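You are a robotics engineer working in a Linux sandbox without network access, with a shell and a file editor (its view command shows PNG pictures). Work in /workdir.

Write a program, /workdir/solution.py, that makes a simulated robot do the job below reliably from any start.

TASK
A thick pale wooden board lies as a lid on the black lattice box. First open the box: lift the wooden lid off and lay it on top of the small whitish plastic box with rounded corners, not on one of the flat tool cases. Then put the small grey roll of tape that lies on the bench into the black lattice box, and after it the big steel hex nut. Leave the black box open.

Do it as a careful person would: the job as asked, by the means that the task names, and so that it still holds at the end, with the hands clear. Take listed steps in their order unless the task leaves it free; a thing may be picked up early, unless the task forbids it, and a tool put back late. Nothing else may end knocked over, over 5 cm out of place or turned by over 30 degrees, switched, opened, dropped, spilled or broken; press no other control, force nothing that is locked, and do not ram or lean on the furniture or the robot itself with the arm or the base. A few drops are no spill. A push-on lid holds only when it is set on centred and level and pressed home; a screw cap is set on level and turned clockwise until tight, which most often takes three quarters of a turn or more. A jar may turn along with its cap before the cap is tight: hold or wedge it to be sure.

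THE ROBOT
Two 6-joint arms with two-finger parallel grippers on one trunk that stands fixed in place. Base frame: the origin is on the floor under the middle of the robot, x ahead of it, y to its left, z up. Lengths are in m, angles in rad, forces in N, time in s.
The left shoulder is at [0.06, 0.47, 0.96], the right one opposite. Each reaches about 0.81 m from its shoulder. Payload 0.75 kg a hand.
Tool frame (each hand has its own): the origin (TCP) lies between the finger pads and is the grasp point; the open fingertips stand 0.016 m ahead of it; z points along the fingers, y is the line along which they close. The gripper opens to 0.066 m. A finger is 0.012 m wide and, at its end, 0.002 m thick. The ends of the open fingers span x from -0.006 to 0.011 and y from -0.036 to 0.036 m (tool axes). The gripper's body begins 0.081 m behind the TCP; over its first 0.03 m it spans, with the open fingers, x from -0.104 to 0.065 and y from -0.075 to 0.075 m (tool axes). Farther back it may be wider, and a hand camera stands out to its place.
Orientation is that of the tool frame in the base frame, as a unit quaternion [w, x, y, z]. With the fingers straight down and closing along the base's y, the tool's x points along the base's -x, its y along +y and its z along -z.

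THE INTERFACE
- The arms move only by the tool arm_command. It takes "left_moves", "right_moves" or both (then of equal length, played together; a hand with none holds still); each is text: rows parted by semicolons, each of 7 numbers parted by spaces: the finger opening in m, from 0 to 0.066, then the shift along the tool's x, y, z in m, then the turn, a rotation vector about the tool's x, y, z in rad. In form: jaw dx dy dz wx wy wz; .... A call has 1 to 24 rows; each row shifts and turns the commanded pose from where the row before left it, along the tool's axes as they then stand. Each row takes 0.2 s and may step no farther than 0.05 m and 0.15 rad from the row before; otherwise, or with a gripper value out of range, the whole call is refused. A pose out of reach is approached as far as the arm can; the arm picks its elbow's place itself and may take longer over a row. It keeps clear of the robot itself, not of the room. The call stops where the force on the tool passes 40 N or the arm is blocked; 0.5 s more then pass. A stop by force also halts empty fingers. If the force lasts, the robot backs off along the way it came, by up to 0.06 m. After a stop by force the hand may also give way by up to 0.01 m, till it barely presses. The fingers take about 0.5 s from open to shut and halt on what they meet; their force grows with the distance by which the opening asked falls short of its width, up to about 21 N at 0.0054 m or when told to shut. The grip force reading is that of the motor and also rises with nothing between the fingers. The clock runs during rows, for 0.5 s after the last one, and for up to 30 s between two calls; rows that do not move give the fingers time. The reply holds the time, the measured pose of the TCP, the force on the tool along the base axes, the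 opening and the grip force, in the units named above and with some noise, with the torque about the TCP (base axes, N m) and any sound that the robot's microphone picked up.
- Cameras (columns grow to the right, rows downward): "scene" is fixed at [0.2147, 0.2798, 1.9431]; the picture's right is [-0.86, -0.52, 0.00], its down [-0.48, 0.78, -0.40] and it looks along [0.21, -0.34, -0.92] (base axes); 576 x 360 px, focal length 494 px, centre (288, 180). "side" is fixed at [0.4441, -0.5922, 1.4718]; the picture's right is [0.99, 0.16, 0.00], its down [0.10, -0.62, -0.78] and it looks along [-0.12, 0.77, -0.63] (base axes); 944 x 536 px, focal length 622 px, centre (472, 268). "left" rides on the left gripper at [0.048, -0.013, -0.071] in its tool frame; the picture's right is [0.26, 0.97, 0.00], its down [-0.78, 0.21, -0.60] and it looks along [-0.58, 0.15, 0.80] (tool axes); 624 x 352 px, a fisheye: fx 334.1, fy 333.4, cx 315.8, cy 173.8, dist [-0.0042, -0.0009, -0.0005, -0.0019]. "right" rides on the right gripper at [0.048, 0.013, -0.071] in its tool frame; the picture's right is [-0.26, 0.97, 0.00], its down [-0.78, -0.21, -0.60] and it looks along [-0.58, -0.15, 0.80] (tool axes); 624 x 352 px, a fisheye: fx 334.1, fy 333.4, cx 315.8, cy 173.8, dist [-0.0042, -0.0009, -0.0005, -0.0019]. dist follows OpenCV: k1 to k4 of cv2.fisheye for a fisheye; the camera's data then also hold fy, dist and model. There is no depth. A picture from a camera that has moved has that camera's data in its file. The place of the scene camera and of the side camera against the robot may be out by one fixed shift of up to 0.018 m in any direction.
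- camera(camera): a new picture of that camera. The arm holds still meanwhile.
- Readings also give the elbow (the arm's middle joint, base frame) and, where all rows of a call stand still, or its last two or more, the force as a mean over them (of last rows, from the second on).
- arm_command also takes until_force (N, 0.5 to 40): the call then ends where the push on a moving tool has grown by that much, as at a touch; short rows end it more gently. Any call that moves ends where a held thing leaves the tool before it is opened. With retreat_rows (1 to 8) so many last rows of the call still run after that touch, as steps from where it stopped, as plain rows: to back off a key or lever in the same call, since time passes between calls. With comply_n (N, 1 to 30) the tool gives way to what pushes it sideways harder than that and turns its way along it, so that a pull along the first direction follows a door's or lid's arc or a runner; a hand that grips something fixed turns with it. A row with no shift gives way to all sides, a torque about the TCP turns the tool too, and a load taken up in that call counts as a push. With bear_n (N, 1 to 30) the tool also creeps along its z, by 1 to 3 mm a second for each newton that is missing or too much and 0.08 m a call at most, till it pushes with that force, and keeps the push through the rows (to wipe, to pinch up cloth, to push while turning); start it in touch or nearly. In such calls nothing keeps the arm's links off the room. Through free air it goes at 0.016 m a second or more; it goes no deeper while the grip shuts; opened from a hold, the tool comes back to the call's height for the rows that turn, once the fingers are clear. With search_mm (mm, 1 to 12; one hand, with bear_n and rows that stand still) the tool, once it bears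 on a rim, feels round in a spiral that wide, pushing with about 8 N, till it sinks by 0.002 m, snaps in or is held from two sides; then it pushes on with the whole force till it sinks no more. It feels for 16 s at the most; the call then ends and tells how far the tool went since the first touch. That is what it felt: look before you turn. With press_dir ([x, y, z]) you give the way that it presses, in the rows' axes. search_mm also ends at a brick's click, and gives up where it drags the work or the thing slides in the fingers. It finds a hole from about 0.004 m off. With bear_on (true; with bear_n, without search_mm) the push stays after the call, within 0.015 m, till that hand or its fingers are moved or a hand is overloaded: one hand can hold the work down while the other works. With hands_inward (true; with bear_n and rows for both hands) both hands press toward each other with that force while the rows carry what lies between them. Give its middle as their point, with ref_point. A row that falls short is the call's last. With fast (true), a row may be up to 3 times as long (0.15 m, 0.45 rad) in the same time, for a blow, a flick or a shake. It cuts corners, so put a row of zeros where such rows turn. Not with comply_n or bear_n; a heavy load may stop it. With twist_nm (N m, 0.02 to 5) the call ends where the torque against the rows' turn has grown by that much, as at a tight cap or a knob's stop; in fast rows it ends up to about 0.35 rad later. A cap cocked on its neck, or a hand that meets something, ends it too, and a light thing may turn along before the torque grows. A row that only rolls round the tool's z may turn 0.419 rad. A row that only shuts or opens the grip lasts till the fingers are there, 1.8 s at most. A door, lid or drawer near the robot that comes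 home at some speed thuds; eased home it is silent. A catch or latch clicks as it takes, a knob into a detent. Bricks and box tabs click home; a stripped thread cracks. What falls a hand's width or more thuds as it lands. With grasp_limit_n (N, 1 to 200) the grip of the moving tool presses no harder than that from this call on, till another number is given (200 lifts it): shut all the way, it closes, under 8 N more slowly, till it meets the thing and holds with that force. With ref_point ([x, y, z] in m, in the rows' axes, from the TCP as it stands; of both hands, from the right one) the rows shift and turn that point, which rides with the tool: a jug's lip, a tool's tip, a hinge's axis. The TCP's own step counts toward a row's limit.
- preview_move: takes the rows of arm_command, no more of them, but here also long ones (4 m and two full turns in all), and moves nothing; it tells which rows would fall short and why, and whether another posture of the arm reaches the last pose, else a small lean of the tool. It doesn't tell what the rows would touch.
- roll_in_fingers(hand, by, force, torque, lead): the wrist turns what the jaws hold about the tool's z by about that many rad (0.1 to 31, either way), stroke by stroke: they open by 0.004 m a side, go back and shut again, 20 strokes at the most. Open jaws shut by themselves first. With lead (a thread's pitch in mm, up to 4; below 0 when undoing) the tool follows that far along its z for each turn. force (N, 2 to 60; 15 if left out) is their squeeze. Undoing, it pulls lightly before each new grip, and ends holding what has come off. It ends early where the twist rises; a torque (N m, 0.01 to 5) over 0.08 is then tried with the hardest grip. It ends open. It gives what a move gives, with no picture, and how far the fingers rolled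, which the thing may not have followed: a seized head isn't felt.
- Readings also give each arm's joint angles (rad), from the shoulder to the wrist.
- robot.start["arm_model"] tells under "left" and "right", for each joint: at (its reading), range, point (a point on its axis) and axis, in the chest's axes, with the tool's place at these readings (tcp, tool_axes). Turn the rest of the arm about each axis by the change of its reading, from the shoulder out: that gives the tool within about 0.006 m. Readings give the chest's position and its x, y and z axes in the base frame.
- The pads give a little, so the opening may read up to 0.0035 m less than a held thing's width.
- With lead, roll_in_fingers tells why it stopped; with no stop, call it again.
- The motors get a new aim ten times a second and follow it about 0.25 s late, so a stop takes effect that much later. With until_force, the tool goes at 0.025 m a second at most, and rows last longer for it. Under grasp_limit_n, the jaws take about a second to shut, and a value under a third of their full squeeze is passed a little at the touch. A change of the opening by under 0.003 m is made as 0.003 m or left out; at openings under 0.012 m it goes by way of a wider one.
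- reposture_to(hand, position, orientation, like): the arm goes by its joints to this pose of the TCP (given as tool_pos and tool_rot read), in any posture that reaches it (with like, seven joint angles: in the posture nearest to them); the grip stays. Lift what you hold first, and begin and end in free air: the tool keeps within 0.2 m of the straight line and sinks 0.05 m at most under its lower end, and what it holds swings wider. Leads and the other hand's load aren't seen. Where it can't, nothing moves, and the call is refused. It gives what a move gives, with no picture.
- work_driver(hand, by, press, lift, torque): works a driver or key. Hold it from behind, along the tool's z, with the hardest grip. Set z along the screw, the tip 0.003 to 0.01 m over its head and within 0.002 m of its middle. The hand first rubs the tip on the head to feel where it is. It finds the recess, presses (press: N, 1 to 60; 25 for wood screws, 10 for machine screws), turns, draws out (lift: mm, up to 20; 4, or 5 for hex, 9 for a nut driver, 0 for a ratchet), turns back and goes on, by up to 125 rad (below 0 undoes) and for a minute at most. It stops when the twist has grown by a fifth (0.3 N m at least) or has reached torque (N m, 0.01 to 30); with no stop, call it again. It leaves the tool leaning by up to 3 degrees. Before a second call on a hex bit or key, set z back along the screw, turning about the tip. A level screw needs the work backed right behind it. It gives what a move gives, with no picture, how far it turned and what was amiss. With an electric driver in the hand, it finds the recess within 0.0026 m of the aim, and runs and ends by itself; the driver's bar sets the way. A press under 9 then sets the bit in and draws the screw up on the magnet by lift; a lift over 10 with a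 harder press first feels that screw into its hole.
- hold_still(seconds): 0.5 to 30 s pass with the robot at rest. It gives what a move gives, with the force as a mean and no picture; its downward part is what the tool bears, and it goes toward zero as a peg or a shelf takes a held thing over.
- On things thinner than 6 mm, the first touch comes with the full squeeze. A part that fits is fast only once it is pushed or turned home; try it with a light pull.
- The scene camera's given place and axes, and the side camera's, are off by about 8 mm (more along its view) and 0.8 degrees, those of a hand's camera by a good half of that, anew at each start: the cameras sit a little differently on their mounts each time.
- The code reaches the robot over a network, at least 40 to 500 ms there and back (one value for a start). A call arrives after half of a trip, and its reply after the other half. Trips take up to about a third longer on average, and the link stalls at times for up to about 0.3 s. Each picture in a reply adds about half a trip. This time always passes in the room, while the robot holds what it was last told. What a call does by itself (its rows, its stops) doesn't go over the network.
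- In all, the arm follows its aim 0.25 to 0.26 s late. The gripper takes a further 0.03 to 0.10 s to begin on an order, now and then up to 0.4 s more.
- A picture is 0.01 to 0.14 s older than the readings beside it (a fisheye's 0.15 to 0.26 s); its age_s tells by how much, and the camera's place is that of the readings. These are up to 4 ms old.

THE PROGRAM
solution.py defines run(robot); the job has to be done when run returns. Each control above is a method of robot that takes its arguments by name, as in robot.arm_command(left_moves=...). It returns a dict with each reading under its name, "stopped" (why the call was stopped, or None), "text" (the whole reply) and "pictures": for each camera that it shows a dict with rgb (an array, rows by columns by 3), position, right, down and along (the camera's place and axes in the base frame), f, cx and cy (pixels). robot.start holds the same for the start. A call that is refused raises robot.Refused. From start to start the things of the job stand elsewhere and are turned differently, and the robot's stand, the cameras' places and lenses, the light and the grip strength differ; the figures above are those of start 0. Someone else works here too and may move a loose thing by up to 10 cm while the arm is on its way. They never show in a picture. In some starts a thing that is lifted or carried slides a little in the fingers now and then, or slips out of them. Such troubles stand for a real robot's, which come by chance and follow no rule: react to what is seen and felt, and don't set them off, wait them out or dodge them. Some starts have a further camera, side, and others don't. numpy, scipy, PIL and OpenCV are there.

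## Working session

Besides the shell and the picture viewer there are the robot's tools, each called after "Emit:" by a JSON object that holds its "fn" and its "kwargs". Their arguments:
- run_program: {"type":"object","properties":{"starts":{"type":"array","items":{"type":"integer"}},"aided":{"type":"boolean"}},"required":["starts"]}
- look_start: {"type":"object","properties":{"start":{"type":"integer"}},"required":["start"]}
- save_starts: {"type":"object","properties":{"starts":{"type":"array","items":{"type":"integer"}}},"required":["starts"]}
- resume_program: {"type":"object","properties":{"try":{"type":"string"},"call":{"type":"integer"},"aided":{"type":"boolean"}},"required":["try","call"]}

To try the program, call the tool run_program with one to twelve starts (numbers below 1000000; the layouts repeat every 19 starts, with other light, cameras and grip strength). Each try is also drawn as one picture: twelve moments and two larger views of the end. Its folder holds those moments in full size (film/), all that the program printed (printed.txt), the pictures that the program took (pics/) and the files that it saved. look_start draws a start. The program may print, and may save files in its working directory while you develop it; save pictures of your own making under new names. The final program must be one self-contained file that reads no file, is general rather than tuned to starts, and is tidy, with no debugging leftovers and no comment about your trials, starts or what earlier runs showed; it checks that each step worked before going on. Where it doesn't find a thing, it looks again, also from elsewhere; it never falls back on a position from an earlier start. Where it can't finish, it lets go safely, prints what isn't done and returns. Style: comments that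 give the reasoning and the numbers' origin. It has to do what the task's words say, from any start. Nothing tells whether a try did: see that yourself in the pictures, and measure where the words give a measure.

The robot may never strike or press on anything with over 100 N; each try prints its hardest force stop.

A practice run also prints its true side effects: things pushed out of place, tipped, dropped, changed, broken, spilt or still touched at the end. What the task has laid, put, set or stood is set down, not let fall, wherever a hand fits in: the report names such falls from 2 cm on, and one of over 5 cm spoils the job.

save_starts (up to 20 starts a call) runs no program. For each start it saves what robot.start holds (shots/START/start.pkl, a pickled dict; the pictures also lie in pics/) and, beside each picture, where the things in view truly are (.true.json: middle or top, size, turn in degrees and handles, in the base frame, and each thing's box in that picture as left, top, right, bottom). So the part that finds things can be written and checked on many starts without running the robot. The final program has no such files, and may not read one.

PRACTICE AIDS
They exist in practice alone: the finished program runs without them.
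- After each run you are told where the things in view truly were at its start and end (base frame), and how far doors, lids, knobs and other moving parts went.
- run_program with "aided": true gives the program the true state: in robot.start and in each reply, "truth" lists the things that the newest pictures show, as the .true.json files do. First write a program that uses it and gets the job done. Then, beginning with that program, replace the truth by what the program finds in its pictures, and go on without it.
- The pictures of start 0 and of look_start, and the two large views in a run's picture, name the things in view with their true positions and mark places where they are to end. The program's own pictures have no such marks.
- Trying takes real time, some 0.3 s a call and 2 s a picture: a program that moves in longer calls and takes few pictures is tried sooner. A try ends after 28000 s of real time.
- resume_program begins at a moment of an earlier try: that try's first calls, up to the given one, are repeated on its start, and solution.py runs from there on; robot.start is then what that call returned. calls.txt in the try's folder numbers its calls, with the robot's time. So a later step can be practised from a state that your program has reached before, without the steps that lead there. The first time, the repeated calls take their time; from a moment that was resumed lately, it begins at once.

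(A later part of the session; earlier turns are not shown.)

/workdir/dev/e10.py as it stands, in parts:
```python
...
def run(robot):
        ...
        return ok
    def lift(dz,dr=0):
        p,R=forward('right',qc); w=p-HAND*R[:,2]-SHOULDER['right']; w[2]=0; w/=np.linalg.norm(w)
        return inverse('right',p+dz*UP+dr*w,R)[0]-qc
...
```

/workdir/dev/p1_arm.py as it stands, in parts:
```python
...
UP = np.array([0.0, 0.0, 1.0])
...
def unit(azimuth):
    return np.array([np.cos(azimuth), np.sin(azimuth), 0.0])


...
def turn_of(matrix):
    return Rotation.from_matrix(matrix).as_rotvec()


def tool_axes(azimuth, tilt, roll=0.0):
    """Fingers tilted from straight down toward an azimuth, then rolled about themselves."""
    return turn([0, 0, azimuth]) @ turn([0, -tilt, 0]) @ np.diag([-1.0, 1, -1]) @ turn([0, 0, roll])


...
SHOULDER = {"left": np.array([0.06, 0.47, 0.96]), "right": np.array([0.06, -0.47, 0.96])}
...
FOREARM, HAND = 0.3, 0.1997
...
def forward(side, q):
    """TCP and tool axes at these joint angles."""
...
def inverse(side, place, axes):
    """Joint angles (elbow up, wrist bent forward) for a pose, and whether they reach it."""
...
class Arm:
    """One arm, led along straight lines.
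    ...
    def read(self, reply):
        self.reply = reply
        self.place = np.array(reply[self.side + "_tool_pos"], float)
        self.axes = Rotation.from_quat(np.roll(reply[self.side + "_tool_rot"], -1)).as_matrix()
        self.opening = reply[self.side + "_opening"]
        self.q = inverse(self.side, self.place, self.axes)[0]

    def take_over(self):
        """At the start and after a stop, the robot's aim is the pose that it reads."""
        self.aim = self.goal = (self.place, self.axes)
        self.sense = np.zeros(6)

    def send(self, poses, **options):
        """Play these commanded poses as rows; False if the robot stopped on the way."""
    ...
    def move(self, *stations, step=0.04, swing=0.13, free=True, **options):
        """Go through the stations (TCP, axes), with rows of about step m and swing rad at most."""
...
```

Emit:
{"fn": "resume_program", "kwargs": {"try": "017_start7", "call": 29, "aided": true}}

```text
start 7: the program ran to its end; ended at 101 s after 23 calls; force stops 1, the hardest at 40 N; side effects: plastic basket x1 was pushed out of place; shelf board is still touched; picture: runs/018_start7/film.png
truly, at the start (base frame, m): shelf board middle [0.52, 0.18, 0.92], turned 90.0 degrees; screw assortment box middle [0.506, -0.143, 0.855], turned -96.0 degrees; tape roll middle [0.39, 0.05, 0.827], turned 0.0 degrees; plastic basket middle [0.52, 0.18, 0.855], turned 0.0 degrees; hex nut middle [0.366, 0.124, 0.816], turned -173.0 degrees; bundled rag middle [0.359, -0.03, 0.827], turned 0.0 degrees; screwdriver middle [0.334, -0.161, 0.821], turned 80.0 degrees; pump guide sheet middle [0.351, 0.264, 0.81], its own corners [[0.296, 0.17, 0.81], [0.416, 0.177, 0.81], [0.405, 0.357, 0.81], [0.285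, 0.35, 0.811]], 100% lying open; hex bolt middle [0.348, 0.392, 0.817], turned 30.0 degrees; cardboard box middle [0.435, -0.4, 0.91], turned 2.0 degrees; work glove middle [0.549, 0.328, 0.824], turned 92.0 degrees; work glove middle [0.427, 0.533, 0.852], turned 100.0 degrees
truly, at the end (base frame, m): shelf board middle [0.391, 0.024, 0.939], turned 101.0 degrees; screw assortment box middle [0.506, -0.143, 0.855], turned -96.0 degrees; tape roll middle [0.369, 0.032, 0.827], turned -8.0 degrees; plastic basket middle [0.488, 0.078, 0.855], turned 16.0 degrees; hex nut middle [0.36, 0.123, 0.816], turned -179.0 degrees; bundled rag middle [0.357, -0.033, 0.827], turned 3.0 degrees; screwdriver middle [0.334, -0.162, 0.821], turned 78.0 degrees; pump guide sheet middle [0.336, 0.261, 0.81], its own corners [[0.266, 0.179, 0.809], [0.385, 0.165, 0.81], [0.406, 0.344, 0.81], [0.287, 0.358, 0.811]], 100% lying open; work glove middle [0.427, 0.533, 0.852], turned 100.0 degrees; work glove middle [0.408, 0.528, 0.824], turned 70.0 degrees; hex bolt middle [0.348, 0.392, 0.817], turned 30.0 degrees; heater guide sheet middle [0.72, -0.12, 0.97], its own corners [[0.819, -0.212, 0.97], [0.831, -0.043, 0.97], [0.621, -0.028, 0.97], [0.609, -0.197, 0.97]], 100% lying open; work glove middle [0.549, 0.328, 0.824], turned 92.0 degrees; cardboard box middle [0.72, -0.12, 0.89], turned 0.0 degrees; screwdriver middle [0.76, 0.088, 0.821], turned -81.0 degrees; cardboard box middle [0.435, -0.4, 0.91], turned 2.0 degrees
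measured one
up 6 [371 171 942] dq [-1 -3  1  6 -2 11] lag [0 0 0 0 0 0] q2 0.98 tau [ 0.25  0.19 -0.56] F [ 1.   5.6 -0.2] 6 T [0.13, -0.04, 0.0] droop 9.2 0.0413
up 6 [371 171 942] dq [ -1  -1   0   3  -2 -12] lag [  1 -19  -3  20  -1 -20] q2 0.98 tau [-0.06  2.65  1.19] F [ 0.4  1.1 -4.7] 5 T [0.8, -0.67, 0.09] droop 9.3 0.0411
[('shelf board', [0.435, 0.176, 0.929], 5)]
in 6 [369 163 941] dq [  1 -35  74 -38   5  52] lag [  0 -33  21  10   1  -4] q2 1.05 tau [-1.21  4.8  -1.24] F [ 9.4 27.5 -8. ] 30 T [0.7, -0.39, 0.49] droop 9.3 0.0414
in 6 [366 152 942] dq [ -1 -47  91 -41   5  57] lag [  1 -31  20   8   4  -1] q2 1.14 tau [-0.92  4.7  -1.34] F [ 8.4 25.5 -8. ] 28 T [0.63, -0.29, 0.48] droop 9.4 0.0413
in 6 [362 139 941] dq [  1 -44  91 -45  14  66] lag [  0 -29  11  15   0 -12] q2 1.23 tau [-1.63  4.36 -1.76] F [ 9.6 24.7 -7.6] 28 T [0.7, -0.35, 0.54] droop 9.3 0.0413
in 4 [356 121 942] dq [  3 -64 123 -48  15  72] lag [ -3 -28  14   8   2  -3] q2 1.35 tau [-0.84  4.42 -1.78] F [ 7.6 23.  -8. ] 26 T [0.63, -0.14, 0.54] droop 9.5 0.0413
in 4 [350 101 942] dq [  1 -60 120 -53  19  80] lag [ -3 -27   8  13   1 -12] q2 1.47 tau [-0.62  4.62 -1.8 ] F [ 6.9 21.8 -8.8] 25 T [0.58, -0.07, 0.55] droop 9.5 0.0413
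in 4 [340  62 942] dq [   0 -107  207  -73   39  117] lag [ -4 -26   7   7   0  -8] q2 1.68 tau [-0.4   4.8  -1.91] F [  6.1  20.3 -10. ] 23 T [0.46, 0.08, 0.4] droop 9.7 0.0411
in 4 [333  21 942] dq [ -6 -99 189 -57  36  83] lag [  2 -24   4   2   4  11] q2 1.87 tau [-0.79  4.79 -2.01] F [  6.9  18.7 -11. ] 23 T [-0.01, 0.31, 0.33] droop 10.1 0.0403
[('shelf board', [0.395, 0.027, 0.927], 9)]
up 6 [333  16 952] dq [  0 -43   2  69 -33 -94] lag [  2 -48 -12 -11   0  13] q2 1.87 tau [-0.23  8.37  3.91] F [  1.2   2.3 -20.5] 21 T [-0.04, -0.11, -0.25] droop 11.9 0.0398
down 6 [332  19 952] dq [  2  15   0 -43  21  76] lag [  0   4   1 -24  15  29] q2 1.87 tau [ 0.17  0.35 -0.72] F [ 0.6  4.  -0.6] 4 T [-0.36, 0.88, 0.15] droop 10.3 0.0398
up 3 [332  16 953] dq [  0 -17   0  46 -22 -78] lag [  0 -46 -12 -14   1  15] q2 1.87 tau [0.05 7.54 4.12] F [ -0.2  -0.3 -18.7] 19 T [0.04, -0.08, -0.26] droop 11.9 0.0398
down 3 [331  19 951] dq [  1  17   3 -47  24  81] lag [ -1   4  -1 -23  14  26] q2 1.87 tau [-0.18  0.63 -0.54] F [ 1.4  3.6 -1.3] 4 T [-0.38, 0.9, 0.13] droop 10.3 0.0398
up 2 [331  16 960] dq [  -1  -37   -2   63  -39 -115] lag [  0 -47 -19  -9   5  17] q2 1.87 tau [0.06 8.37 4.64] F [ -0.2  -0.2 -20.8] 21 T [-0.11, 0.0, -0.25] droop 12.3 0.0398
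```

```bash
cd /workdir; head -12 runs/018_start7/printed.txt | cut -c1-260
```

```text
up 6 [370 174 929] dq [ 0  0  0  3  0 -5] lag [  4 -12   3  20   0 -13] q2 0.99 tau [-0.64  1.79 -0.48] F [ 4.  10.9 -3.5] 12 T [0.71, -0.98, 0.07] droop 4.8 0.0413
up 6 [371 173 931] dq [  0  -8  -2  30  -6 -26] lag [  4 -26   5   9   0 -15] q2 0.99 tau [-0.4   3.81  1.26] F [ 2.   4.9 -6.9] 9 T [0.92, -0.95, -0.22] droop 5.7 0.0413
up 6 [371 172 933] dq [  0  -9  -1  28  -7 -32] lag [  4 -38   4   2   1 -12] q2 0.99 tau [-0.63  5.46  0.73] F [ 5.3 16.  -9.9] 20 T [0.64, -0.69, -0.35] droop 6.5 0.0413
up 6 [371 172 935] dq [  0  -9  -1  28  -7 -35] lag [  4 -49   1  -4   2  -8] q2 0.99 tau [-0.7   7.17  1.51] F [  5.6  16.6 -12.8] 22 T [0.48, -0.49, -0.31] droop 7.3 0.0413
up 6 [371 171 938] dq [  0  -9   1  24  -5 -32] lag [  5 -58  -6  -5   2 -10] q2 0.99 tau [-0.16  8.91  2.88] F [  3.6  12.7 -15.8] 21 T [0.38, -0.4, -0.26] droop 8.0 0.0413
up 6 [371 171 940] dq [  1  -4  -5  23  -2 -34] lag [  4 -71  -9  -3   0 -11] q2 0.98 tau [-0.54 10.97  4.09] F [  3.9  11.2 -19.4] 23 T [0.42, -0.46, -0.32] droop 8.5 0.0413
up 6 [371 171 941] dq [  0  -2  -6  21  -2 -31] lag [  4 -85 -14   2  -3 -17] q2 0.98 tau [-0.07 13.06  3.81] F [  6.   22.7 -22.8] 33 T [0.56, -0.63, -0.39] droop 9.0 0.0413
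right arm stopped: stopped in row 3 (right hand): the force on the tool passed its limit at 40 N (the readings are from after the stop); the commanded pose is now the measured one
up 6 [371 171 942] dq [-1 -3  1  6 -2 11] lag [0 0 0 0 0 0] q2 0.98 tau [ 0.25  0.19 -0.56] F [ 1.   5.6 -0.2] 6 T [0.13, -0.04, 0.0] droop 9.2 0.0413
up 6 [371 171 942] dq [ -1  -1   0   3  -2 -12] lag [  1 -19  -3  20  -1 -20] q2 0.98 tau [-0.06  2.65  1.19] F [ 0.4  1.1 -4.7] 5 T [0.8, -0.67, 0.09] droop 9.3 0.0411
[('shelf board', [0.435, 0.176, 0.929], 5)]
in 6 [369 163 941] dq [  1 -35  74 -38   5  52] lag [  0 -33  21  10   1  -4] q2 1.05 tau [-1.21  4.8  -1.24] F [ 9.4 27.5 -8. ] 30 T [0.7, -0.39, 0.49] droop 9.3 0.0414
```

```bash
cd /workdir/dev; cat ../runs/011_start16/calls.txt | tail -8; cat > e11.py <<'E'
np.set_printoptions(precision=2,suppress=True,linewidth=220)
def jac(side,q):
    p0,R0=forward(side,q); J=np.zeros((6,6))
    for i in range(6):
        d=np.zeros(6); d[i]=1e-5; p,R=forward(side,q+d); J[:3,i]=(p-p0)/1e-5; J[3:,i]=turn_of(R@R0.T)/1e-5
    return J
def run(robot):
    S='left'
    a=Arm(robot,S); a.jaw=0
    def go(d,n,tag=''):
        p,R=a.aim; q0=a.q.copy()
        ok=a.send([(p+np.array(d)*u,R) for u in np.arange(1,n+1)/n]+[(p+d,R)]*2); qc=inverse(S,*a.aim)[0]
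        F=np.array(a.reply[S+'_wrist_force']); tau=(jac(S,a.q).T@np.r_[F,np.cross(-HAND*a.axes[:,2],F)])[:3]
        print(tag,n,np.round(a.place*1000).astype(int),'dq',np.round((a.q-q0)*1000).astype(int),'lag',np.round((qc-a.q)*1000).astype(int),'q2 %.2f'%a.q[2],'tau',tau,'F',F,'%.0f'%np.linalg.norm(F),'T',a.reply[S+'_ft_torque'],'droop %.1f'%np.degrees(-a.axes[2,2]),a.opening)
        return ok
    go(0.06*UP,6,'up'); go(-0.06*UP,6,'down'); go(0.06*UP,6,'up'); go(-0.06*UP,6,'down');go(0.06*UP,6,'up')
    r=robot.camera(camera='scene'); print([ (t['name'],t['centre'],t['tilt']) for t in r['truth'] if t['name']=='shelf board'])
    for k in range(5):
        go(np.array([0.03,-0.04,0]),6,'out'); go(-0.05*UP,6,'down'); go(0.05*UP,6,'up')
    r=robot.camera(camera='scene'); print([ (t['name'],t['centre'],t['tilt']) for t in r['truth'] if t['name']=='shelf board'])
E
cat p1_arm.py e11.py > ../solution.py
```

```text
55 80.6 s camera
56 82.3 s arm_command
57 82.5 s camera
58 84.2 s arm_command
59 84.3 s camera
60 84.5 s camera
61 90.1 s hold_still
62 90.3 s camera
```

Emit:
{"fn": "resume_program", "kwargs": {"try": "011_start16", "call": 18, "aided": true}}

```text
start 16: the program ran to its end; ended at 77 s after 22 calls; force stops 2, the hardest at 40 N; side effects: none; picture: runs/019_start16/film.png
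truly, at the start (base frame, m): shelf board middle [0.47, 0.18, 0.92], turned 90.0 degrees; screw assortment box middle [0.454, -0.052, 0.855], turned 8.0 degrees; tape roll middle [0.34, 0.05, 0.827], turned 0.0 degrees; plastic basket middle [0.47, 0.18, 0.855], turned 0.0 degrees; hex nut middle [0.408, 0.054, 0.816], turned 86.0 degrees; bundled rag middle [0.309, -0.03, 0.827], turned 0.0 degrees; screwdriver middle [0.284, -0.161, 0.821], turned 80.0 degrees; pump guide sheet middle [0.301, 0.264, 0.81], its own corners [[0.246, 0.17, 0.81], [0.366, 0.177, 0.81], [0.355, 0.357, 0.81], [0.235, 0.35, 0.811]], 100% lying open; hex bolt middle [0.298, 0.392, 0.817], turned 30.0 degrees; work glove middle [0.499, 0.328, 0.824], turned 92.0 degrees; heater guide sheet middle [0.67, -0.12, 0.97], its own corners [[0.769, -0.212, 0.97], [0.781, -0.043, 0.97], [0.571, -0.028, 0.97], [0.559, -0.197, 0.97]], 100% lying open; cardboard box middle [0.385, -0.4, 0.91], turned 2.0 degrees; work glove middle [0.377, 0.533, 0.852], turned 100.0 degrees; cardboard box middle [0.67, -0.12, 0.89], turned 0.0 degrees; work glove middle [0.358, 0.528, 0.824], turned 70.0 degrees
truly, at the end (base frame, m): shelf board middle [0.436, 0.183, 0.92], turned 91.0 degrees; screw assortment box middle [0.454, -0.052, 0.855], turned 8.0 degrees; tape roll middle [0.34, 0.05, 0.827], turned 0.0 degrees; plastic basket middle [0.47, 0.18, 0.855], turned 0.0 degrees; hex nut middle [0.408, 0.054, 0.816], turned 86.0 degrees; screwdriver middle [0.71, 0.088, 0.821], turned -81.0 degrees; heater guide sheet middle [0.67, -0.12, 0.97], its own corners [[0.769, -0.212, 0.97], [0.781, -0.043, 0.97], [0.571, -0.028, 0.97], [0.559, -0.197, 0.97]], 100% lying open; cardboard box middle [0.67,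 -0.12, 0.89], turned 0.0 degrees; pliers middle [0.711, 0.131, 0.815], turned -78.0 degrees; bundled rag middle [0.309, -0.03, 0.827], turned 0.0 degrees; screwdriver middle [0.284, -0.161, 0.821], turned 80.0 degrees; work glove middle [0.499, 0.328, 0.824], turned 92.0 degrees; tap set case middle [0.782, 0.301, 0.95], turned 87.0 degrees; screwdriver middle [0.892, 0.08, 1.027], turned 0.0 degrees; driver bit case middle [0.781, 0.302, 0.9], turned 92.0 degrees; screwdriver middle [0.892, 0.04, 1.05], turned 0.0 degrees
-44  124 -247   47   56  -94] lag [ 14   0 -47  -3   6  -2] q2 1.26 tau [ 0.38 -1.66  2.69] F [-18.7  12.4  -5.8] 23 T [-0.27, -0.28, 0.17] droop 46.8 0.0
down 6 [511 108 952] dq [  -1   32  100  -46 -123   80] lag [ 15   0 -30 -11  -3   5] q2 1.36 tau [ 0.17 -2.52 -2.31] F [ 4.1 -2.1  6.7] 8 T [0.29, 0.3, -0.21] droop 46.7 0.0
up 6 [512 108 979] dq [   0   -1 -101   47  124  -81] lag [ 14 -30 -46  -4   5  -1] q2 1.26 tau [0.35 2.26 2.61] F [-6.1  4.6 -7.5] 11 T [-0.26, -0.3, 0.18] droop 47.6 0.0
out 6 [540  69 993] dq [ -35  164 -322   51  104  -98] lag [ 13  11 -73  -2  17 -10] q2 0.93 tau [-0.08 -1.8   2.27] F [-23.6  15.5  -7.1] 29 T [-0.3, -0.29, 0.16] droop 46.9 0.0
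down 6 [540  68 949] dq [  -2   13  126  -34 -135   65] lag [ 15   6 -46  -8   5   1] q2 1.06 tau [ 0.6  -2.7  -2.29] F [ 5.5 -2.3  6.8] 9 T [0.28, 0.32, -0.17] droop 46.8 0.0
up 6 [542  68 991] dq [   1    0 -143   35  143  -69] lag [ 14  -3 -56  -3  10  -7] q2 0.92 tau [-0.2  -1.15  2.29] F [-21.7  14.   -7.3] 27 T [-0.29, -0.29, 0.14] droop 47.0 0.0
left arm stopped: out of reach
out 6 [568  33 987] dq [ -26  198 -341   39  127  -89] lag [0 0 0 0 0 0] q2 0.58 tau [ 0.15 -2.44 -0.25] F [-13.9  10.1  -1.4] 17 T [-0.29, -0.25, 0.04] droop 47.2 0.0
left arm stopped: stopped in row 6 (left hand): the force on the tool passed its limit at 40 N (the readings are from after the stop); the commanded pose is now the measured one
down 6 [568  32 926] dq [ -1  96   0 -10 -62  27] lag [0 0 0 0 0 0] q2 0.58 tau [-0.35  0.47  1.64] F [-19.9  13.3  -6.3] 25 T [-0.22, -0.25, 0.13] droop 47.9 0.0
left arm stopped: out of reach
up 6 [568  32 979] dq [  0 -84   0  11  62 -27] lag [0 0 0 0 0 0] q2 0.58 tau [-0.36 -2.23 -0.17] F [-14.    9.1  -1.4] 17 T [-0.33, -0.27, 0.09] droop 47.5 0.0
left arm stopped: out of reach
out 6 [568  32 979] dq [0 0 0 0 0 0] lag [0 0 0 0 0 0] q2 0.58 tau [-0.12 -1.49  0.14] F [-12.7   8.7  -2.3] 16 T [-0.29, -0.26, 0.09] droop 47.5 0.0
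left arm stopped: stopped in row 6 (left hand): the force on the tool passed its limit at 40 N (the readings are from after the stop); the commanded pose is now the measured one
down 6 [567  32 918] dq [  1  96   0 -11 -52  24] lag [0 0 0 0 0 0] q2 0.58 tau [ 0.48 -0.38  0.76] F [-12.9  10.1  -2.9] 17 T [-0.17, -0.15, 0.04] droop 48.4 0.0
up 6 [564  34 976] dq [  1 -94   0   9  76 -29] lag [-1 14  0  2 -1 -2] q2 0.58 tau [ 0.68 -2.74 -0.21] F [-16.1  12.8  -1.7] 21 T [-0.31, -0.29, 0.05] droop 48.1 0.0
[('shelf board', [0.436, 0.183, 0.92], 0)]
```

```bash
cd /workdir; cat runs/019_start16/printed.txt | cut -c1-260
```

```text
up 6 [453 189 983] dq [ -12  -28  -89  110  159 -147] lag [ 12 -38 -31  -9  -5   1] q2 1.70 tau [0.32 3.76 2.67] F [ 0.4  0.7 -9.4] 9 T [-0.19, -0.33, 0.22] droop 47.6 0.0
down 6 [455 188 954] dq [   1   18  101 -105 -148  143] lag [ 11  10 -12  -5 -11   4] q2 1.80 tau [ 1.36 -5.38 -4.72] F [ 5.3  1.3 15.4] 16 T [0.12, 0.31, -0.23] droop 45.9 0.0
up 6 [453 189 983] dq [   0  -16 -102  103  150 -139] lag [ 11 -40 -30  -7  -7  -2] q2 1.70 tau [0.09 3.95 2.97] F [ -0.5   0.5 -10.2] 10 T [-0.17, -0.34, 0.18] droop 47.6 0.0
down 6 [454 188 954] dq [   0   16  100  -99 -146  137] lag [ 11  10 -10  -9 -15   6] q2 1.80 tau [ 0.52 -5.49 -3.97] F [ 1.2  0.9 14.3] 14 T [0.11, 0.3, -0.27] droop 46.0 0.0
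up 6 [453 189 984] dq [   0  -17 -101  100  147 -139] lag [ 11 -39 -29  -8  -9  -1] q2 1.70 tau [0.07 4.18 2.9 ] F [  0.4   0.  -10.3] 10 T [-0.17, -0.38, 0.25] droop 47.6 0.0
[('shelf board', [0.436, 0.183, 0.92], 0)]
out 6 [ 482  150 1000] dq [ -54  107 -200   46   21  -97] lag [ 12   1 -37  -5  -2  -1] q2 1.50 tau [ 0.36 -1.92  2.47] F [-15.8   9.7  -4.2] 19 T [-0.23, -0.37, 0.18] droop 46.7 0.0
down 6 [483 149 955] dq [   0   45   89  -61 -122   94] lag [ 12   0 -21 -11  -9   7] q2 1.59 tau [ 0.62 -3.03 -2.56] F [ 3.3 -0.2  8. ] 9 T [0.2, 0.34, -0.23] droop 46.6 0.0
up 6 [483 149 978] dq [ -1  -5 -88  65 119 -98] lag [ 13 -40 -39  -8   1   3] q2 1.50 tau [-0.1   4.34  3.03] F [ -1.    0.3 -10.2] 10 T [-0.21, -0.32, 0.22] droop 47.7 0.0
out 6 [511 109 996] dq [ -44  124 -247   47   56  -94] lag [ 14   0 -47  -3   6  -2] q2 1.26 tau [ 0.38 -1.66  2.69] F [-18.7  12.4  -5.8] 23 T [-0.27, -0.28, 0.17] droop 46.8 0.0
down 6 [511 108 952] dq [  -1   32  100  -46 -123   80] lag [ 15   0 -30 -11  -3   5] q2 1.36 tau [ 0.17 -2.52 -2.31] F [ 4.1 -2.1  6.7] 8 T [0.29, 0.3, -0.21] droop 46.7 0.0
up 6 [512 108 979] dq [   0   -1 -101   47  124  -81] lag [ 14 -30 -46  -4   5  -1] q2 1.26 tau [0.35 2.26 2.61] F [-6.1  4.6 -7.5] 11 T [-0.26, -0.3, 0.18] droop 47.6 0.0
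out 6 [540  69 993] dq [ -35  164 -322   51  104  -98] lag [ 13  11 -73  -2  17 -10] q2 0.93 tau [-0.08 -1.8   2.27] F [-23.6  15.5  -7.1] 29 T [-0.3, -0.29, 0.16] droop 46.9 0.0
down 6 [540  68 949] dq [  -2   13  126  -34 -135   65] lag [ 15   6 -46  -8   5   1] q2 1.06 tau [ 0.6  -2.7  -2.29] F [ 5.5 -2.3  6.8] 9 T [0.28, 0.32, -0.17] droop 46.8 0.0
up 6 [542  68 991] dq [   1    0 -143   35  143  -69] lag [ 14  -3 -56  -3  10  -7] q2 0.92 tau [-0.2  -1.15  2.29] F [-21.7  14.   -7.3] 27 T [-0.29, -0.29, 0.14] droop 47.0 0.0
left arm stopped: out of reach
out 6 [568  33 987] dq [ -26  198 -341   39  127  -89] lag [0 0 0 0 0 0] q2 0.58 tau [ 0.15 -2.44 -0.25] F [-13.9  10.1  -1.4] 17 T [-0.29, -0.25, 0.04] droop 47.2 0.0
left arm stopped: stopped in row 6 (left hand): the force on the tool passed its limit at 40 N (the readings are from after the stop); the commanded pose is now the measured one
down 6 [568  32 926] dq [ -1  96   0 -10 -62  27] lag [0 0 0 0 0 0] q2 0.58 tau [-0.35  0.47  1.64] F [-19.9  13.3  -6.3] 25 T [-0.22, -0.25, 0.13] droop 47.9 0.0
left arm stopped: out of reach
up 6 [568  32 979] dq [  0 -84   0  11  62 -27] lag [0 0 0 0 0 0] q2 0.58 tau [-0.36 -2.23 -0.17] F [-14.    9.1  -1.4] 17 T [-0.33, -0.27, 0.09] droop 47.5 0.0
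left arm stopped: out of reach
out 6 [568  32 979] dq [0 0 0 0 0 0] lag [0 0 0 0 0 0] q2 0.58 tau [-0.12 -1.49  0.14] F [-12.7   8.7  -2.3] 16 T [-0.29, -0.26, 0.09] droop 47.5 0.0
left arm stopped: stopped in row 6 (left hand): the force on the tool passed its limit at 40 N (the readings are from after the stop); the commanded pose is now the measured one
down 6 [567  32 918] dq [  1  96   0 -11 -52  24] lag [0 0 0 0 0 0] q2 0.58 tau [ 0.48 -0.38  0.76] F [-12.9  10.1  -2.9] 17 T [-0.17, -0.15, 0.04] droop 48.4 0.0
up 6 [564  34 976] dq [  1 -94   0   9  76 -29] lag [-1 14  0  2 -1 -2] q2 0.58 tau [ 0.68 -2.74 -0.21] F [-16.1  12.8  -1.7] 21 T [-0.31, -0.29, 0.05] droop 48.1 0.0
[('shelf board', [0.436, 0.183, 0.92], 0)]
```

Emit:
{"fn": "resume_program", "kwargs": {"try": "011_start16", "call": 60, "aided": true}}

```text
start 16: the program ran to its end; ended at 128 s after 22 calls; force stops 1, the hardest at 40 N; side effects: shelf board is still touched; picture: runs/020_start16/film.png
truly, at the start (base frame, m): shelf board middle [0.47, 0.18, 0.92], turned 90.0 degrees; screw assortment box middle [0.454, -0.052, 0.855], turned 8.0 degrees; tape roll middle [0.34, 0.05, 0.827], turned 0.0 degrees; plastic basket middle [0.47, 0.18, 0.855], turned 0.0 degrees; hex nut middle [0.408, 0.054, 0.816], turned 86.0 degrees; bundled rag middle [0.309, -0.03, 0.827], turned 0.0 degrees; screwdriver middle [0.284, -0.161, 0.821], turned 80.0 degrees; pump guide sheet middle [0.301, 0.264, 0.81], its own corners [[0.246, 0.17, 0.81], [0.366, 0.177, 0.81], [0.355, 0.357, 0.81], [0.235, 0.35, 0.811]], 100% lying open; hex bolt middle [0.298, 0.392, 0.817], turned 30.0 degrees; work glove middle [0.499, 0.328, 0.824], turned 92.0 degrees; heater guide sheet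 middle [0.67, -0.12, 0.97], its own corners [[0.769, -0.212, 0.97], [0.781, -0.043, 0.97], [0.571, -0.028, 0.97], [0.559, -0.197, 0.97]], 100% lying open; cardboard box middle [0.385, -0.4, 0.91], turned 2.0 degrees; work glove middle [0.377, 0.533, 0.852], turned 100.0 degrees; cardboard box middle [0.67, -0.12, 0.89], turned 0.0 degrees; work glove middle [0.358, 0.528, 0.824], turned 70.0 degrees
truly, at the end (base frame, m): shelf board middle [0.497, 0.043, 1.015], turned 93.0 degrees; screw assortment box middle [0.454, -0.052, 0.855], turned 8.0 degrees; tape roll middle [0.34, 0.05, 0.827], turned 0.0 degrees; plastic basket middle [0.47, 0.18, 0.855], turned 0.0 degrees; hex nut middle [0.408, 0.054, 0.816], turned 86.0 degrees; bundled rag middle [0.309, -0.03, 0.827], turned 0.0 degrees; screwdriver middle [0.284, -0.161, 0.821], turned 80.0 degrees; heater guide sheet middle [0.67, -0.12, 0.97], its own corners [[0.769, -0.212, 0.97], [0.781, -0.043, 0.97], [0.571, -0.028, 0.97], [0.559, -0.197, 0.97]], 100% lying open; screwdriver middle [0.71, 0.088, 0.821], turned -81.0 degrees; cardboard box middle [0.67, -0.12, 0.89], turned 0.0 degrees; pump guide sheet middle [0.301, 0.264, 0.81], its own corners [[0.246, 0.17, 0.81], [0.366, 0.177, 0.81], [0.355, 0.357, 0.81], [0.235, 0.35, 0.811]], 100% lying open; work glove middle [0.499, 0.328, 0.824], turned 92.0 degrees; pliers middle [0.711, 0.131, 0.815], turned -78.0 degrees; cardboard box middle [0.385, -0.4, 0.91], turned 2.0 degrees; hex bolt middle [0.298, 0.392, 0.817], turned 30.0 degrees; tap set case middle [0.782, 0.301, 0.95], turned 87.0 degrees
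 2 -3] q2 2.06 tau [-0.06  6.83  4.75] F [  0.2  -1.4 -19.8] 20 T [0.04, 0.12, 0.23] droop 7.4 0.0403
out 6 [ 376  118 1080] dq [  50   88 -180   -1  -41   55] lag [  4  44 -10  22   0  -3] q2 1.88 tau [-0.32 -0.09  7.35] F [-10.4  28.7 -11.6] 33 T [-0.06, -0.12, -1.23] droop 7.2 0.0403
down 6 [ 377  108 1036] dq [  -3   98   31   48    1 -150] lag [  7  38  18  24  10 -11] q2 1.91 tau [ 0.18  0.54 -0.39] F [ 1.4 -2.8 -0.6] 3 T [-0.03, 0.9, -0.08] droop 7.1 0.0403
up 6 [ 378  109 1051] dq [  0 -30 -32 -44  -3 175] lag [  7 -24  -9  18   2 -28] q2 1.88 tau [-0.07  9.88  6.8 ] F [ -0.5   0.9 -26. ] 26 T [0.5, -0.42, -0.15] droop 8.2 0.0403
left arm stopped: stopped in row 4 (left hand): the force on the tool passed its limit at 40 N (the readings are from after the stop) (hand on the other arm); the commanded pose is now the measured one
out 6 [ 387  100 1056] dq [ 17  23 -73 -35 -20  80] lag [0 0 0 0 0 0] q2 1.81 tau [-0.03  2.73  0.42] F [ 1.9 -5.7 -4.9] 8 T [0.05, 0.35, -0.16] droop 9.6 0.0403
down 6 [ 387  100 1010] dq [   0   80   54   44    0 -145] lag [  0  10   3   8   3 -10] q2 1.86 tau [-0.67  0.67 -0.22] F [-0.7 -3.1 -1.1] 3 T [-0.05, 0.86, -0.01] droop 9.8 0.0403
up 6 [ 387  100 1034] dq [  0 -42 -39 -46   0 149] lag [  0 -37 -16   2  -1  -4] q2 1.83 tau [0.19 8.89 4.92] F [  1.5  -2.9 -21.3] 22 T [0.06, 0.32, -0.04] droop 10.5 0.0403
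out 6 [ 414   63 1047] dq [  30  103 -213  -23  -26  113] lag [  4   0 -25   9  -4 -31] q2 1.61 tau [-0.91  2.36  7.18] F [-11.9  25.5 -13.1] 31 T [0.45, -0.6, -0.4] droop 10.4 0.0403
down 6 [ 416   60 1010] dq [   2   70   30   49   -1 -164] lag [  2   8   3  13  -2 -12] q2 1.64 tau [-0.63  1.05 -0.1 ] F [-0.1 -3.7 -1.7] 4 T [0.01, 0.64, 0.38] droop 9.9 0.0403
up 6 [ 417   59 1027] dq [  0 -25 -37 -43   0 137] lag [  2 -45 -18   3  -3  -4] q2 1.61 tau [0.71 8.51 4.91] F [  1.7   0.  -18.8] 19 T [0.09, 0.24, 0.03] droop 10.8 0.0403
left arm stopped: out of reach
out 6 [ 429   41 1054] dq [  11   25 -128  -15  -11   53] lag [0 0 0 0 0 0] q2 1.48 tau [-0.66  1.07  4.96] F [-9.8 20.9 -8.6] 25 T [0.13, 0.16, 0.31] droop 9.8 0.0403
down 6 [ 432   37 1020] dq [   2   62   31   57    0 -150] lag [-2 11 28 -4 -2  8] q2 1.51 tau [-0.57 -0.7  -0.71] F [-0.5 -2.   1.8] 3 T [-0.36, 0.18, 0.04] droop 8.9 0.0403
up 6 [ 432   36 1028] dq [  0  -9 -36 -51  -2 140] lag [ -2 -54   5  -7   2   9] q2 1.47 tau [-0.15  8.67  4.18] F [  1.3  -4.1 -17.3] 18 T [-0.04, 0.08, 0.11] droop 10.5 0.04
[('shelf board', [0.497, 0.043, 1.015], 14)]
```

```bash
cd /workdir; head -9 runs/020_start16/printed.txt | cut -c1-260
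```

```text
up 6 [ 318  191 1066] dq [  -7 -150  -71  -59   -7  226] lag [ 7  2 -4  8 -2  3] q2 2.24 tau [0.11 6.12 4.78] F [  0.7  -1.4 -20.5] 21 T [0.08, 0.09, 0.13] droop 7.1 0.0397
down 6 [ 319  188 1024] dq [   2  106   55   50   -4 -217] lag [ 5 44 17  9 11 -9] q2 2.29 tau [-0.26  0.21 -0.32] F [-0.5 -1.9 -0.2] 2 T [0.0, 0.93, -0.08] droop 6.9 0.0397
up 6 [ 318  191 1067] dq [  -2 -106  -56  -50    4  218] lag [ 7  2 -3  9 -2  2] q2 2.24 tau [0.3  6.37 4.9 ] F [  1.4  -1.6 -21.2] 21 T [0.04, 0.16, 0.08] droop 7.1 0.0397
down 6 [ 319  188 1024] dq [   2  105   57   51   -5 -218] lag [ 4 45 15  9 12 -9] q2 2.29 tau [-0.33  0.57 -0.27] F [-0.6 -2.7 -1.2] 3 T [0.01, 0.9, -0.04] droop 6.9 0.0397
up 6 [ 318  191 1066] dq [  -1 -106  -54  -49    1  217] lag [ 6  3 -6  7  2  3] q2 2.24 tau [0.23 6.03 4.43] F [  1.3  -2.3 -19.8] 20 T [0.07, 0.14, 0.1] droop 7.1 0.0397
[('shelf board', [0.378, 0.196, 1.06], 8)]
out 6 [ 345  155 1078] dq [  58   98 -173   10  -53   38] lag [ 9 40 -3 22  2 -1] q2 2.07 tau [-1.08  0.78  4.77] F [-7.3 14.2 -9.2] 18 T [-0.03, 0.51, 0.49] droop 7.3 0.04
down 6 [ 347  148 1034] dq [   1  105   40   50    2 -163] lag [  8  40  18  19  11 -11] q2 2.11 tau [-0.26  0.47 -0.02] F [-0.4 -1.5 -1. ] 2 T [-0.05, 0.97, -0.19] droop 7.1 0.04
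up 6 [ 348  150 1064] dq [  1 -62 -42 -40  -1 165] lag [ 7 -2 -1 13  2 -3] q2 2.06 tau [-0.06  6.83  4.75] F [  0.2  -1.4 -19.8] 20 T [0.04, 0.12, 0.23] droop 7.4 0.0403
```

```bash
cd /workdir/dev; python - <<'E'
s=open('e10.py').read()
s=s[:s.index("    def lift(")]+'''    def t():
        r=robot.camera(camera='scene'); print([ (t['name'],t['centre'],t['tilt']) for t in r['truth'] if t['name'] in('shelf board','plastic basket')])
    def joint(d1,d2):
        # wrist joints keep the hand's axes for the joint angles that the arm really has
        R=R0; q=a.q.copy(); q[1]+=d1*0.5; q[2]+=d2*0.5
        p,Rq=forward('right',q); w=p-HAND*Rq[:,2]; qw=inverse('right',w+HAND*R[:,2],R)[0]
        return np.r_[0,d1,d2,(qw-qc)[3:]]
    R0=a.axes.copy()
    go(joint(-0.04,-0.012),6,'up')
    for k in range(3): go(joint(-0.02,-0.006),6,'up')
    for k in range(8):
        if not go(joint(-0.015,-0.006),4,'up'): break
    t()
    for k in range(3):
        if not go(joint(-0.04,-0.008),6,'up'): break
    t()
'''
open('e12.py','w').write(s)
E
cat p1_arm.py e12.py > ../solution.py
```

```text
(no output)
```

Emit:
{"fn": "resume_program", "kwargs": {"try": "017_start7", "call": 29, "aided": true}}

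```text
start 7: the program ran to its end; ended at 86 s after 14 calls; force stops 3, the hardest at 40 N; side effects: shelf board is still touched; picture: runs/021_start7/film.png
truly, at the start (base frame, m): shelf board middle [0.52, 0.18, 0.92], turned 90.0 degrees; screw assortment box middle [0.506, -0.143, 0.855], turned -96.0 degrees; tape roll middle [0.39, 0.05, 0.827], turned 0.0 degrees; plastic basket middle [0.52, 0.18, 0.855], turned 0.0 degrees; hex nut middle [0.366, 0.124, 0.816], turned -173.0 degrees; bundled rag middle [0.359, -0.03, 0.827], turned 0.0 degrees; screwdriver middle [0.334, -0.161, 0.821], turned 80.0 degrees; pump guide sheet middle [0.351, 0.264, 0.81], its own corners [[0.296, 0.17, 0.81], [0.416, 0.177, 0.81], [0.405, 0.357, 0.81], [0.285, 0.35, 0.811]], 100% lying open; hex bolt middle [0.348, 0.392, 0.817], turned 30.0 degrees; cardboard box middle [0.435, -0.4, 0.91], turned 2.0 degrees; work glove middle [0.549, 0.328, 0.824], turned 92.0 degrees; work glove middle [0.427, 0.533, 0.852], turned 100.0 degrees
truly, at the end (base frame, m): shelf board middle [0.438, 0.183, 0.928], turned 92.0 degrees; screw assortment box middle [0.506, -0.143, 0.855], turned -96.0 degrees; tape roll middle [0.39, 0.05, 0.827], turned 0.0 degrees; plastic basket middle [0.517, 0.18, 0.855], turned 0.0 degrees; hex nut middle [0.366, 0.124, 0.816], turned -173.0 degrees; pump guide sheet middle [0.351, 0.264, 0.81], its own corners [[0.296, 0.17, 0.81], [0.416, 0.177, 0.81], [0.405, 0.357, 0.81], [0.285, 0.35, 0.811]], 100% lying open; bundled rag middle [0.359, -0.03, 0.827], turned 0.0 degrees; work glove middle [0.549, 0.328, 0.824], turned 92.0 degrees; hex bolt middle [0.348, 0.392, 0.817], turned 30.0 degrees; screwdriver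 middle [0.334, -0.161, 0.821], turned 80.0 degrees; work glove middle [0.427, 0.533, 0.852], turned 100.0 degrees; work glove middle [0.408, 0.528, 0.824], turned 70.0 degrees; screwdriver middle [0.76, 0.088, 0.821], turned -81.0 degrees; pliers middle [0.761, 0.131, 0.815], turned -78.0 degrees; heater guide sheet middle [0.72, -0.12, 0.97], its own corners [[0.819, -0.212, 0.97], [0.831, -0.043, 0.97], [0.621, -0.028, 0.97], [0.609, -0.197, 0.97]], 100% lying open; cardboard box middle [0.72, -0.12, 0.89], turned 0.0 degrees
 -1  -9  19  -4 -16] lag [  3 -50   1 -18  -2   7] q2 0.97 tau [-0.47  5.69  3.71] F [ -1.2  -8.  -10. ] 13 T [0.16, -0.11, -0.3] droop 5.4 0.0411
right arm stopped: stopped in row 6 (right hand): the force on the tool passed its limit at 40 N (the readings are from after the stop); the commanded pose is now the measured one
up 6 [370 176 932] dq [ 0 -2  2 -9 -5 14] lag [0 0 0 0 0 0] q2 0.97 tau [-0.67  0.49 -0.65] F [ 3.1  7.2 -1. ] 8 T [0.13, -0.16, -0.09] droop 5.3 0.041
up 6 [371 176 932] dq [ 0  0 -2  7 -1 -9] lag [  0 -20  -4  -6   2 -11] q2 0.97 tau [-0.41  3.14  2.23] F [-0.8 -6.  -5.5] 8 T [0.59, -0.49, 0.07] droop 5.4 0.041
up 4 [371 176 933] dq [  1   2  -6  10   0 -13] lag [  0 -37  -4 -16   1   3] q2 0.96 tau [-0.78  5.46  2.89] F [ 0.9 -2.1 -9.7] 10 T [0.25, -0.25, 0.08] droop 5.6 0.041
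up 4 [370 176 934] dq [ 0 -2  1  1 -1  1] lag [  0 -49 -10 -13   2  -5] q2 0.96 tau [-0.26  7.1   3.83] F [ -0.3  -3.  -12.6] 13 T [0.06, 0.09, 0.2] droop 5.6 0.0409
up 4 [371 176 935] dq [ 0 -1  0 -2 -1  3] lag [  0 -63 -16  -9   3 -10] q2 0.96 tau [ 0.22 10.62  1.97] F [  6.8  27.9 -19.2] 35 T [0.1, 0.16, -0.44] droop 5.5 0.0407
up 4 [371 177 938] dq [  0   0  -9   6   0 -14] lag [  0 -78 -13 -15   2   3] q2 0.96 tau [-0.56 12.45  4.73] F [  4.1  11.9 -22.2] 26 T [0.04, 0.11, 0.25] droop 5.4 0.0404
up 4 [371 178 939] dq [ 1  0 -5  8 -1 -4] lag [  0 -93 -13 -15   1  -6] q2 0.95 tau [-0.01 14.05  4.84] F [  4.7  18.2 -25. ] 31 T [0.15, -0.13, -0.49] droop 5.5 0.0403
right arm stopped: stopped in row 2 (right hand): the force on the tool passed its limit at 40 N (the readings are from after the stop); the commanded pose is now the measured one
up 4 [371 178 940] dq [ 0 -2 -1  6 -1 11] lag [0 0 0 0 0 0] q2 0.95 tau [ 0.29 -0.   -0.23] F [0.  2.1 0. ] 2 T [0.24, -0.22, -0.04] droop 5.6 0.0403
[('shelf board', [0.438, 0.182, 0.927], 6), ('plastic basket', [0.517, 0.18, 0.855], 0)]
up 6 [371 178 940] dq [ -1  -1   0  -1  -4 -38] lag [  1 -39  -8   1   1  -7] q2 0.95 tau [0.71 6.59 2.67] F [  0.1   5.4 -11.7] 13 T [0.39, -0.36, -0.48] droop 5.6 0.0403
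right arm stopped: stopped in row 6 (right hand): the force on the tool passed its limit at 40 N (the readings are from after the stop); the commanded pose is now the measured one
up 6 [372 179 942] dq [ 0 -1 -4  5 -3  9] lag [0 0 0 0 0 0] q2 0.94 tau [-0.    0.68  0.03] F [ 0.7  2.7 -1.2] 3 T [0.15, -0.25, -0.06] droop 5.7 0.0401
[('shelf board', [0.438, 0.183, 0.928], 6), ('plastic basket', [0.517, 0.18, 0.855], 0)]
```

```bash
cd /workdir; head -30 runs/021_start7/printed.txt | cut -c1-260
```

```text
up 6 [371 174 930] dq [  0   1  -8  17   0 -18] lag [  4 -31  -3   6  -8 -16] q2 0.98 tau [0.08 4.77 2.46] F [-0.4 -1.  -8.5] 9 T [0.63, -0.7, -0.35] droop 5.0 0.0413
up 6 [371 175 931] dq [  1  -1  -9  19  -4 -16] lag [  3 -50   1 -18  -2   7] q2 0.97 tau [-0.47  5.69  3.71] F [ -1.2  -8.  -10. ] 13 T [0.16, -0.11, -0.3] droop 5.4 0.0411
right arm stopped: stopped in row 6 (right hand): the force on the tool passed its limit at 40 N (the readings are from after the stop); the commanded pose is now the measured one
up 6 [370 176 932] dq [ 0 -2  2 -9 -5 14] lag [0 0 0 0 0 0] q2 0.97 tau [-0.67  0.49 -0.65] F [ 3.1  7.2 -1. ] 8 T [0.13, -0.16, -0.09] droop 5.3 0.041
up 6 [371 176 932] dq [ 0  0 -2  7 -1 -9] lag [  0 -20  -4  -6   2 -11] q2 0.97 tau [-0.41  3.14  2.23] F [-0.8 -6.  -5.5] 8 T [0.59, -0.49, 0.07] droop 5.4 0.041
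up 4 [371 176 933] dq [  1   2  -6  10   0 -13] lag [  0 -37  -4 -16   1   3] q2 0.96 tau [-0.78  5.46  2.89] F [ 0.9 -2.1 -9.7] 10 T [0.25, -0.25, 0.08] droop 5.6 0.041
up 4 [370 176 934] dq [ 0 -2  1  1 -1  1] lag [  0 -49 -10 -13   2  -5] q2 0.96 tau [-0.26  7.1   3.83] F [ -0.3  -3.  -12.6] 13 T [0.06, 0.09, 0.2] droop 5.6 0.0409
up 4 [371 176 935] dq [ 0 -1  0 -2 -1  3] lag [  0 -63 -16  -9   3 -10] q2 0.96 tau [ 0.22 10.62  1.97] F [  6.8  27.9 -19.2] 35 T [0.1, 0.16, -0.44] droop 5.5 0.0407
up 4 [371 177 938] dq [  0   0  -9   6   0 -14] lag [  0 -78 -13 -15   2   3] q2 0.96 tau [-0.56 12.45  4.73] F [  4.1  11.9 -22.2] 26 T [0.04, 0.11, 0.25] droop 5.4 0.0404
up 4 [371 178 939] dq [ 1  0 -5  8 -1 -4] lag [  0 -93 -13 -15   1  -6] q2 0.95 tau [-0.01 14.05  4.84] F [  4.7  18.2 -25. ] 31 T [0.15, -0.13, -0.49] droop 5.5 0.0403
right arm stopped: stopped in row 2 (right hand): the force on the tool passed its limit at 40 N (the readings are from after the stop); the commanded pose is now the measured one
up 4 [371 178 940] dq [ 0 -2 -1  6 -1 11] lag [0 0 0 0 0 0] q2 0.95 tau [ 0.29 -0.   -0.23] F [0.  2.1 0. ] 2 T [0.24, -0.22, -0.04] droop 5.6 0.0403
[('shelf board', [0.438, 0.182, 0.927], 6), ('plastic basket', [0.517, 0.18, 0.855], 0)]
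up 6 [371 178 940] dq [ -1  -1   0  -1  -4 -38] lag [  1 -39  -8   1   1  -7] q2 0.95 tau [0.71 6.59 2.67] F [  0.1   5.4 -11.7] 13 T [0.39, -0.36, -0.48] droop 5.6 0.0403
right arm stopped: stopped in row 6 (right hand): the force on the tool passed its limit at 40 N (the readings are from after the stop); the commanded pose is now the measured one
up 6 [372 179 942] dq [ 0 -1 -4  5 -3  9] lag [0 0 0 0 0 0] q2 0.94 tau [-0.    0.68  0.03] F [ 0.7  2.7 -1.2] 3 T [0.15, -0.25, -0.06] droop 5.7 0.0401
[('shelf board', [0.438, 0.183, 0.928], 6), ('plastic basket', [0.517, 0.18, 0.855], 0)]
```

```bash
cd /workdir/dev; cat > e13.py <<'E'
np.set_printoptions(precision=2,suppress=True,linewidth=220)
def jac(side,q):
    p0,R0=forward(side,q); J=np.zeros((6,6))
    for i in range(6):
        d=np.zeros(6); d[i]=1e-5; p,R=forward(side,q+d); J[:3,i]=(p-p0)/1e-5; J[3:,i]=turn_of(R@R0.T)/1e-5
    return J
def run(robot):
    S='left'
    b=Arm(robot,'right'); b.move((np.array([0.2, -0.52, 1.14]), tool_axes(-0.35, 0)))
    a=Arm(robot,S); a.read(b.reply); a.take_over(); a.jaw=0
    qc=a.q.copy(); R0=a.axes.copy(); w0=a.q[0]
    def go(dq,n,tag=''):
        nonlocal qc
        q0=a.q.copy()
        ok=a.send([forward(S,qc+np.array(dq)*u) for u in np.arange(1,n+1)/n]); qc=qc+dq if ok else a.q.copy()
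        F=np.array(a.reply[S+'_wrist_force']); tau=(jac(S,a.q).T@np.r_[F,np.cross(-HAND*a.axes[:,2],F)])[:3]
        w=a.place-HAND*a.axes[:,2]-SHOULDER[S]; c=a.place+0.06*a.axes[:,2]-SHOULDER[S]
        print(tag,n,np.round(a.place*1000).astype(int),'rw %.3f rb %.3f'%(np.hypot(*w[:2]),c@unit(a.q[0])),'dq',np.round((a.q-q0)*1000).astype(int)[:3],'lag',np.round((qc-a.q)*1000).astype(int),'q %.2f %.2f'%tuple(a.q[1:3]),'tau',tau,'F %.0f'%np.linalg.norm(F),'droop %.1f'%np.degrees(-a.axes[2,2]),a.opening)
        return ok
    def joint(d0,d1,d2,R=None):
        q=qc+np.r_[d0,d1,d2,0,0,0]; R=tool_axes(q[0]+0.5,np.pi/2,roll)
        p,Rq=forward(S,q); w=p-HAND*Rq[:,2]; qw=inverse(S,w+HAND*R[:,2],R)[0]
        return np.r_[d0,d1,d2,(qw-qc)[3:]]
    roll=np.pi/2*np.sign(-a.axes[2,1])
    if np.sum(tool_axes(0,np.pi/2,roll)*a.axes)<0.5+1: roll=-roll
    go(joint(0,-0.2,-0.05),12,'up')
    go(joint(0.6,-0.01,-0.01),20,'swing')
    for k in range(11):
        go(joint(0,0.0,-0.12),8,'straighten')
        go(joint(0,0.16,0.01),8,'down')
        go(joint(0,-0.12,-0.035),10,'up')
E
cat p1_arm.py e13.py > ../solution.py
```

```text
(no output)
```

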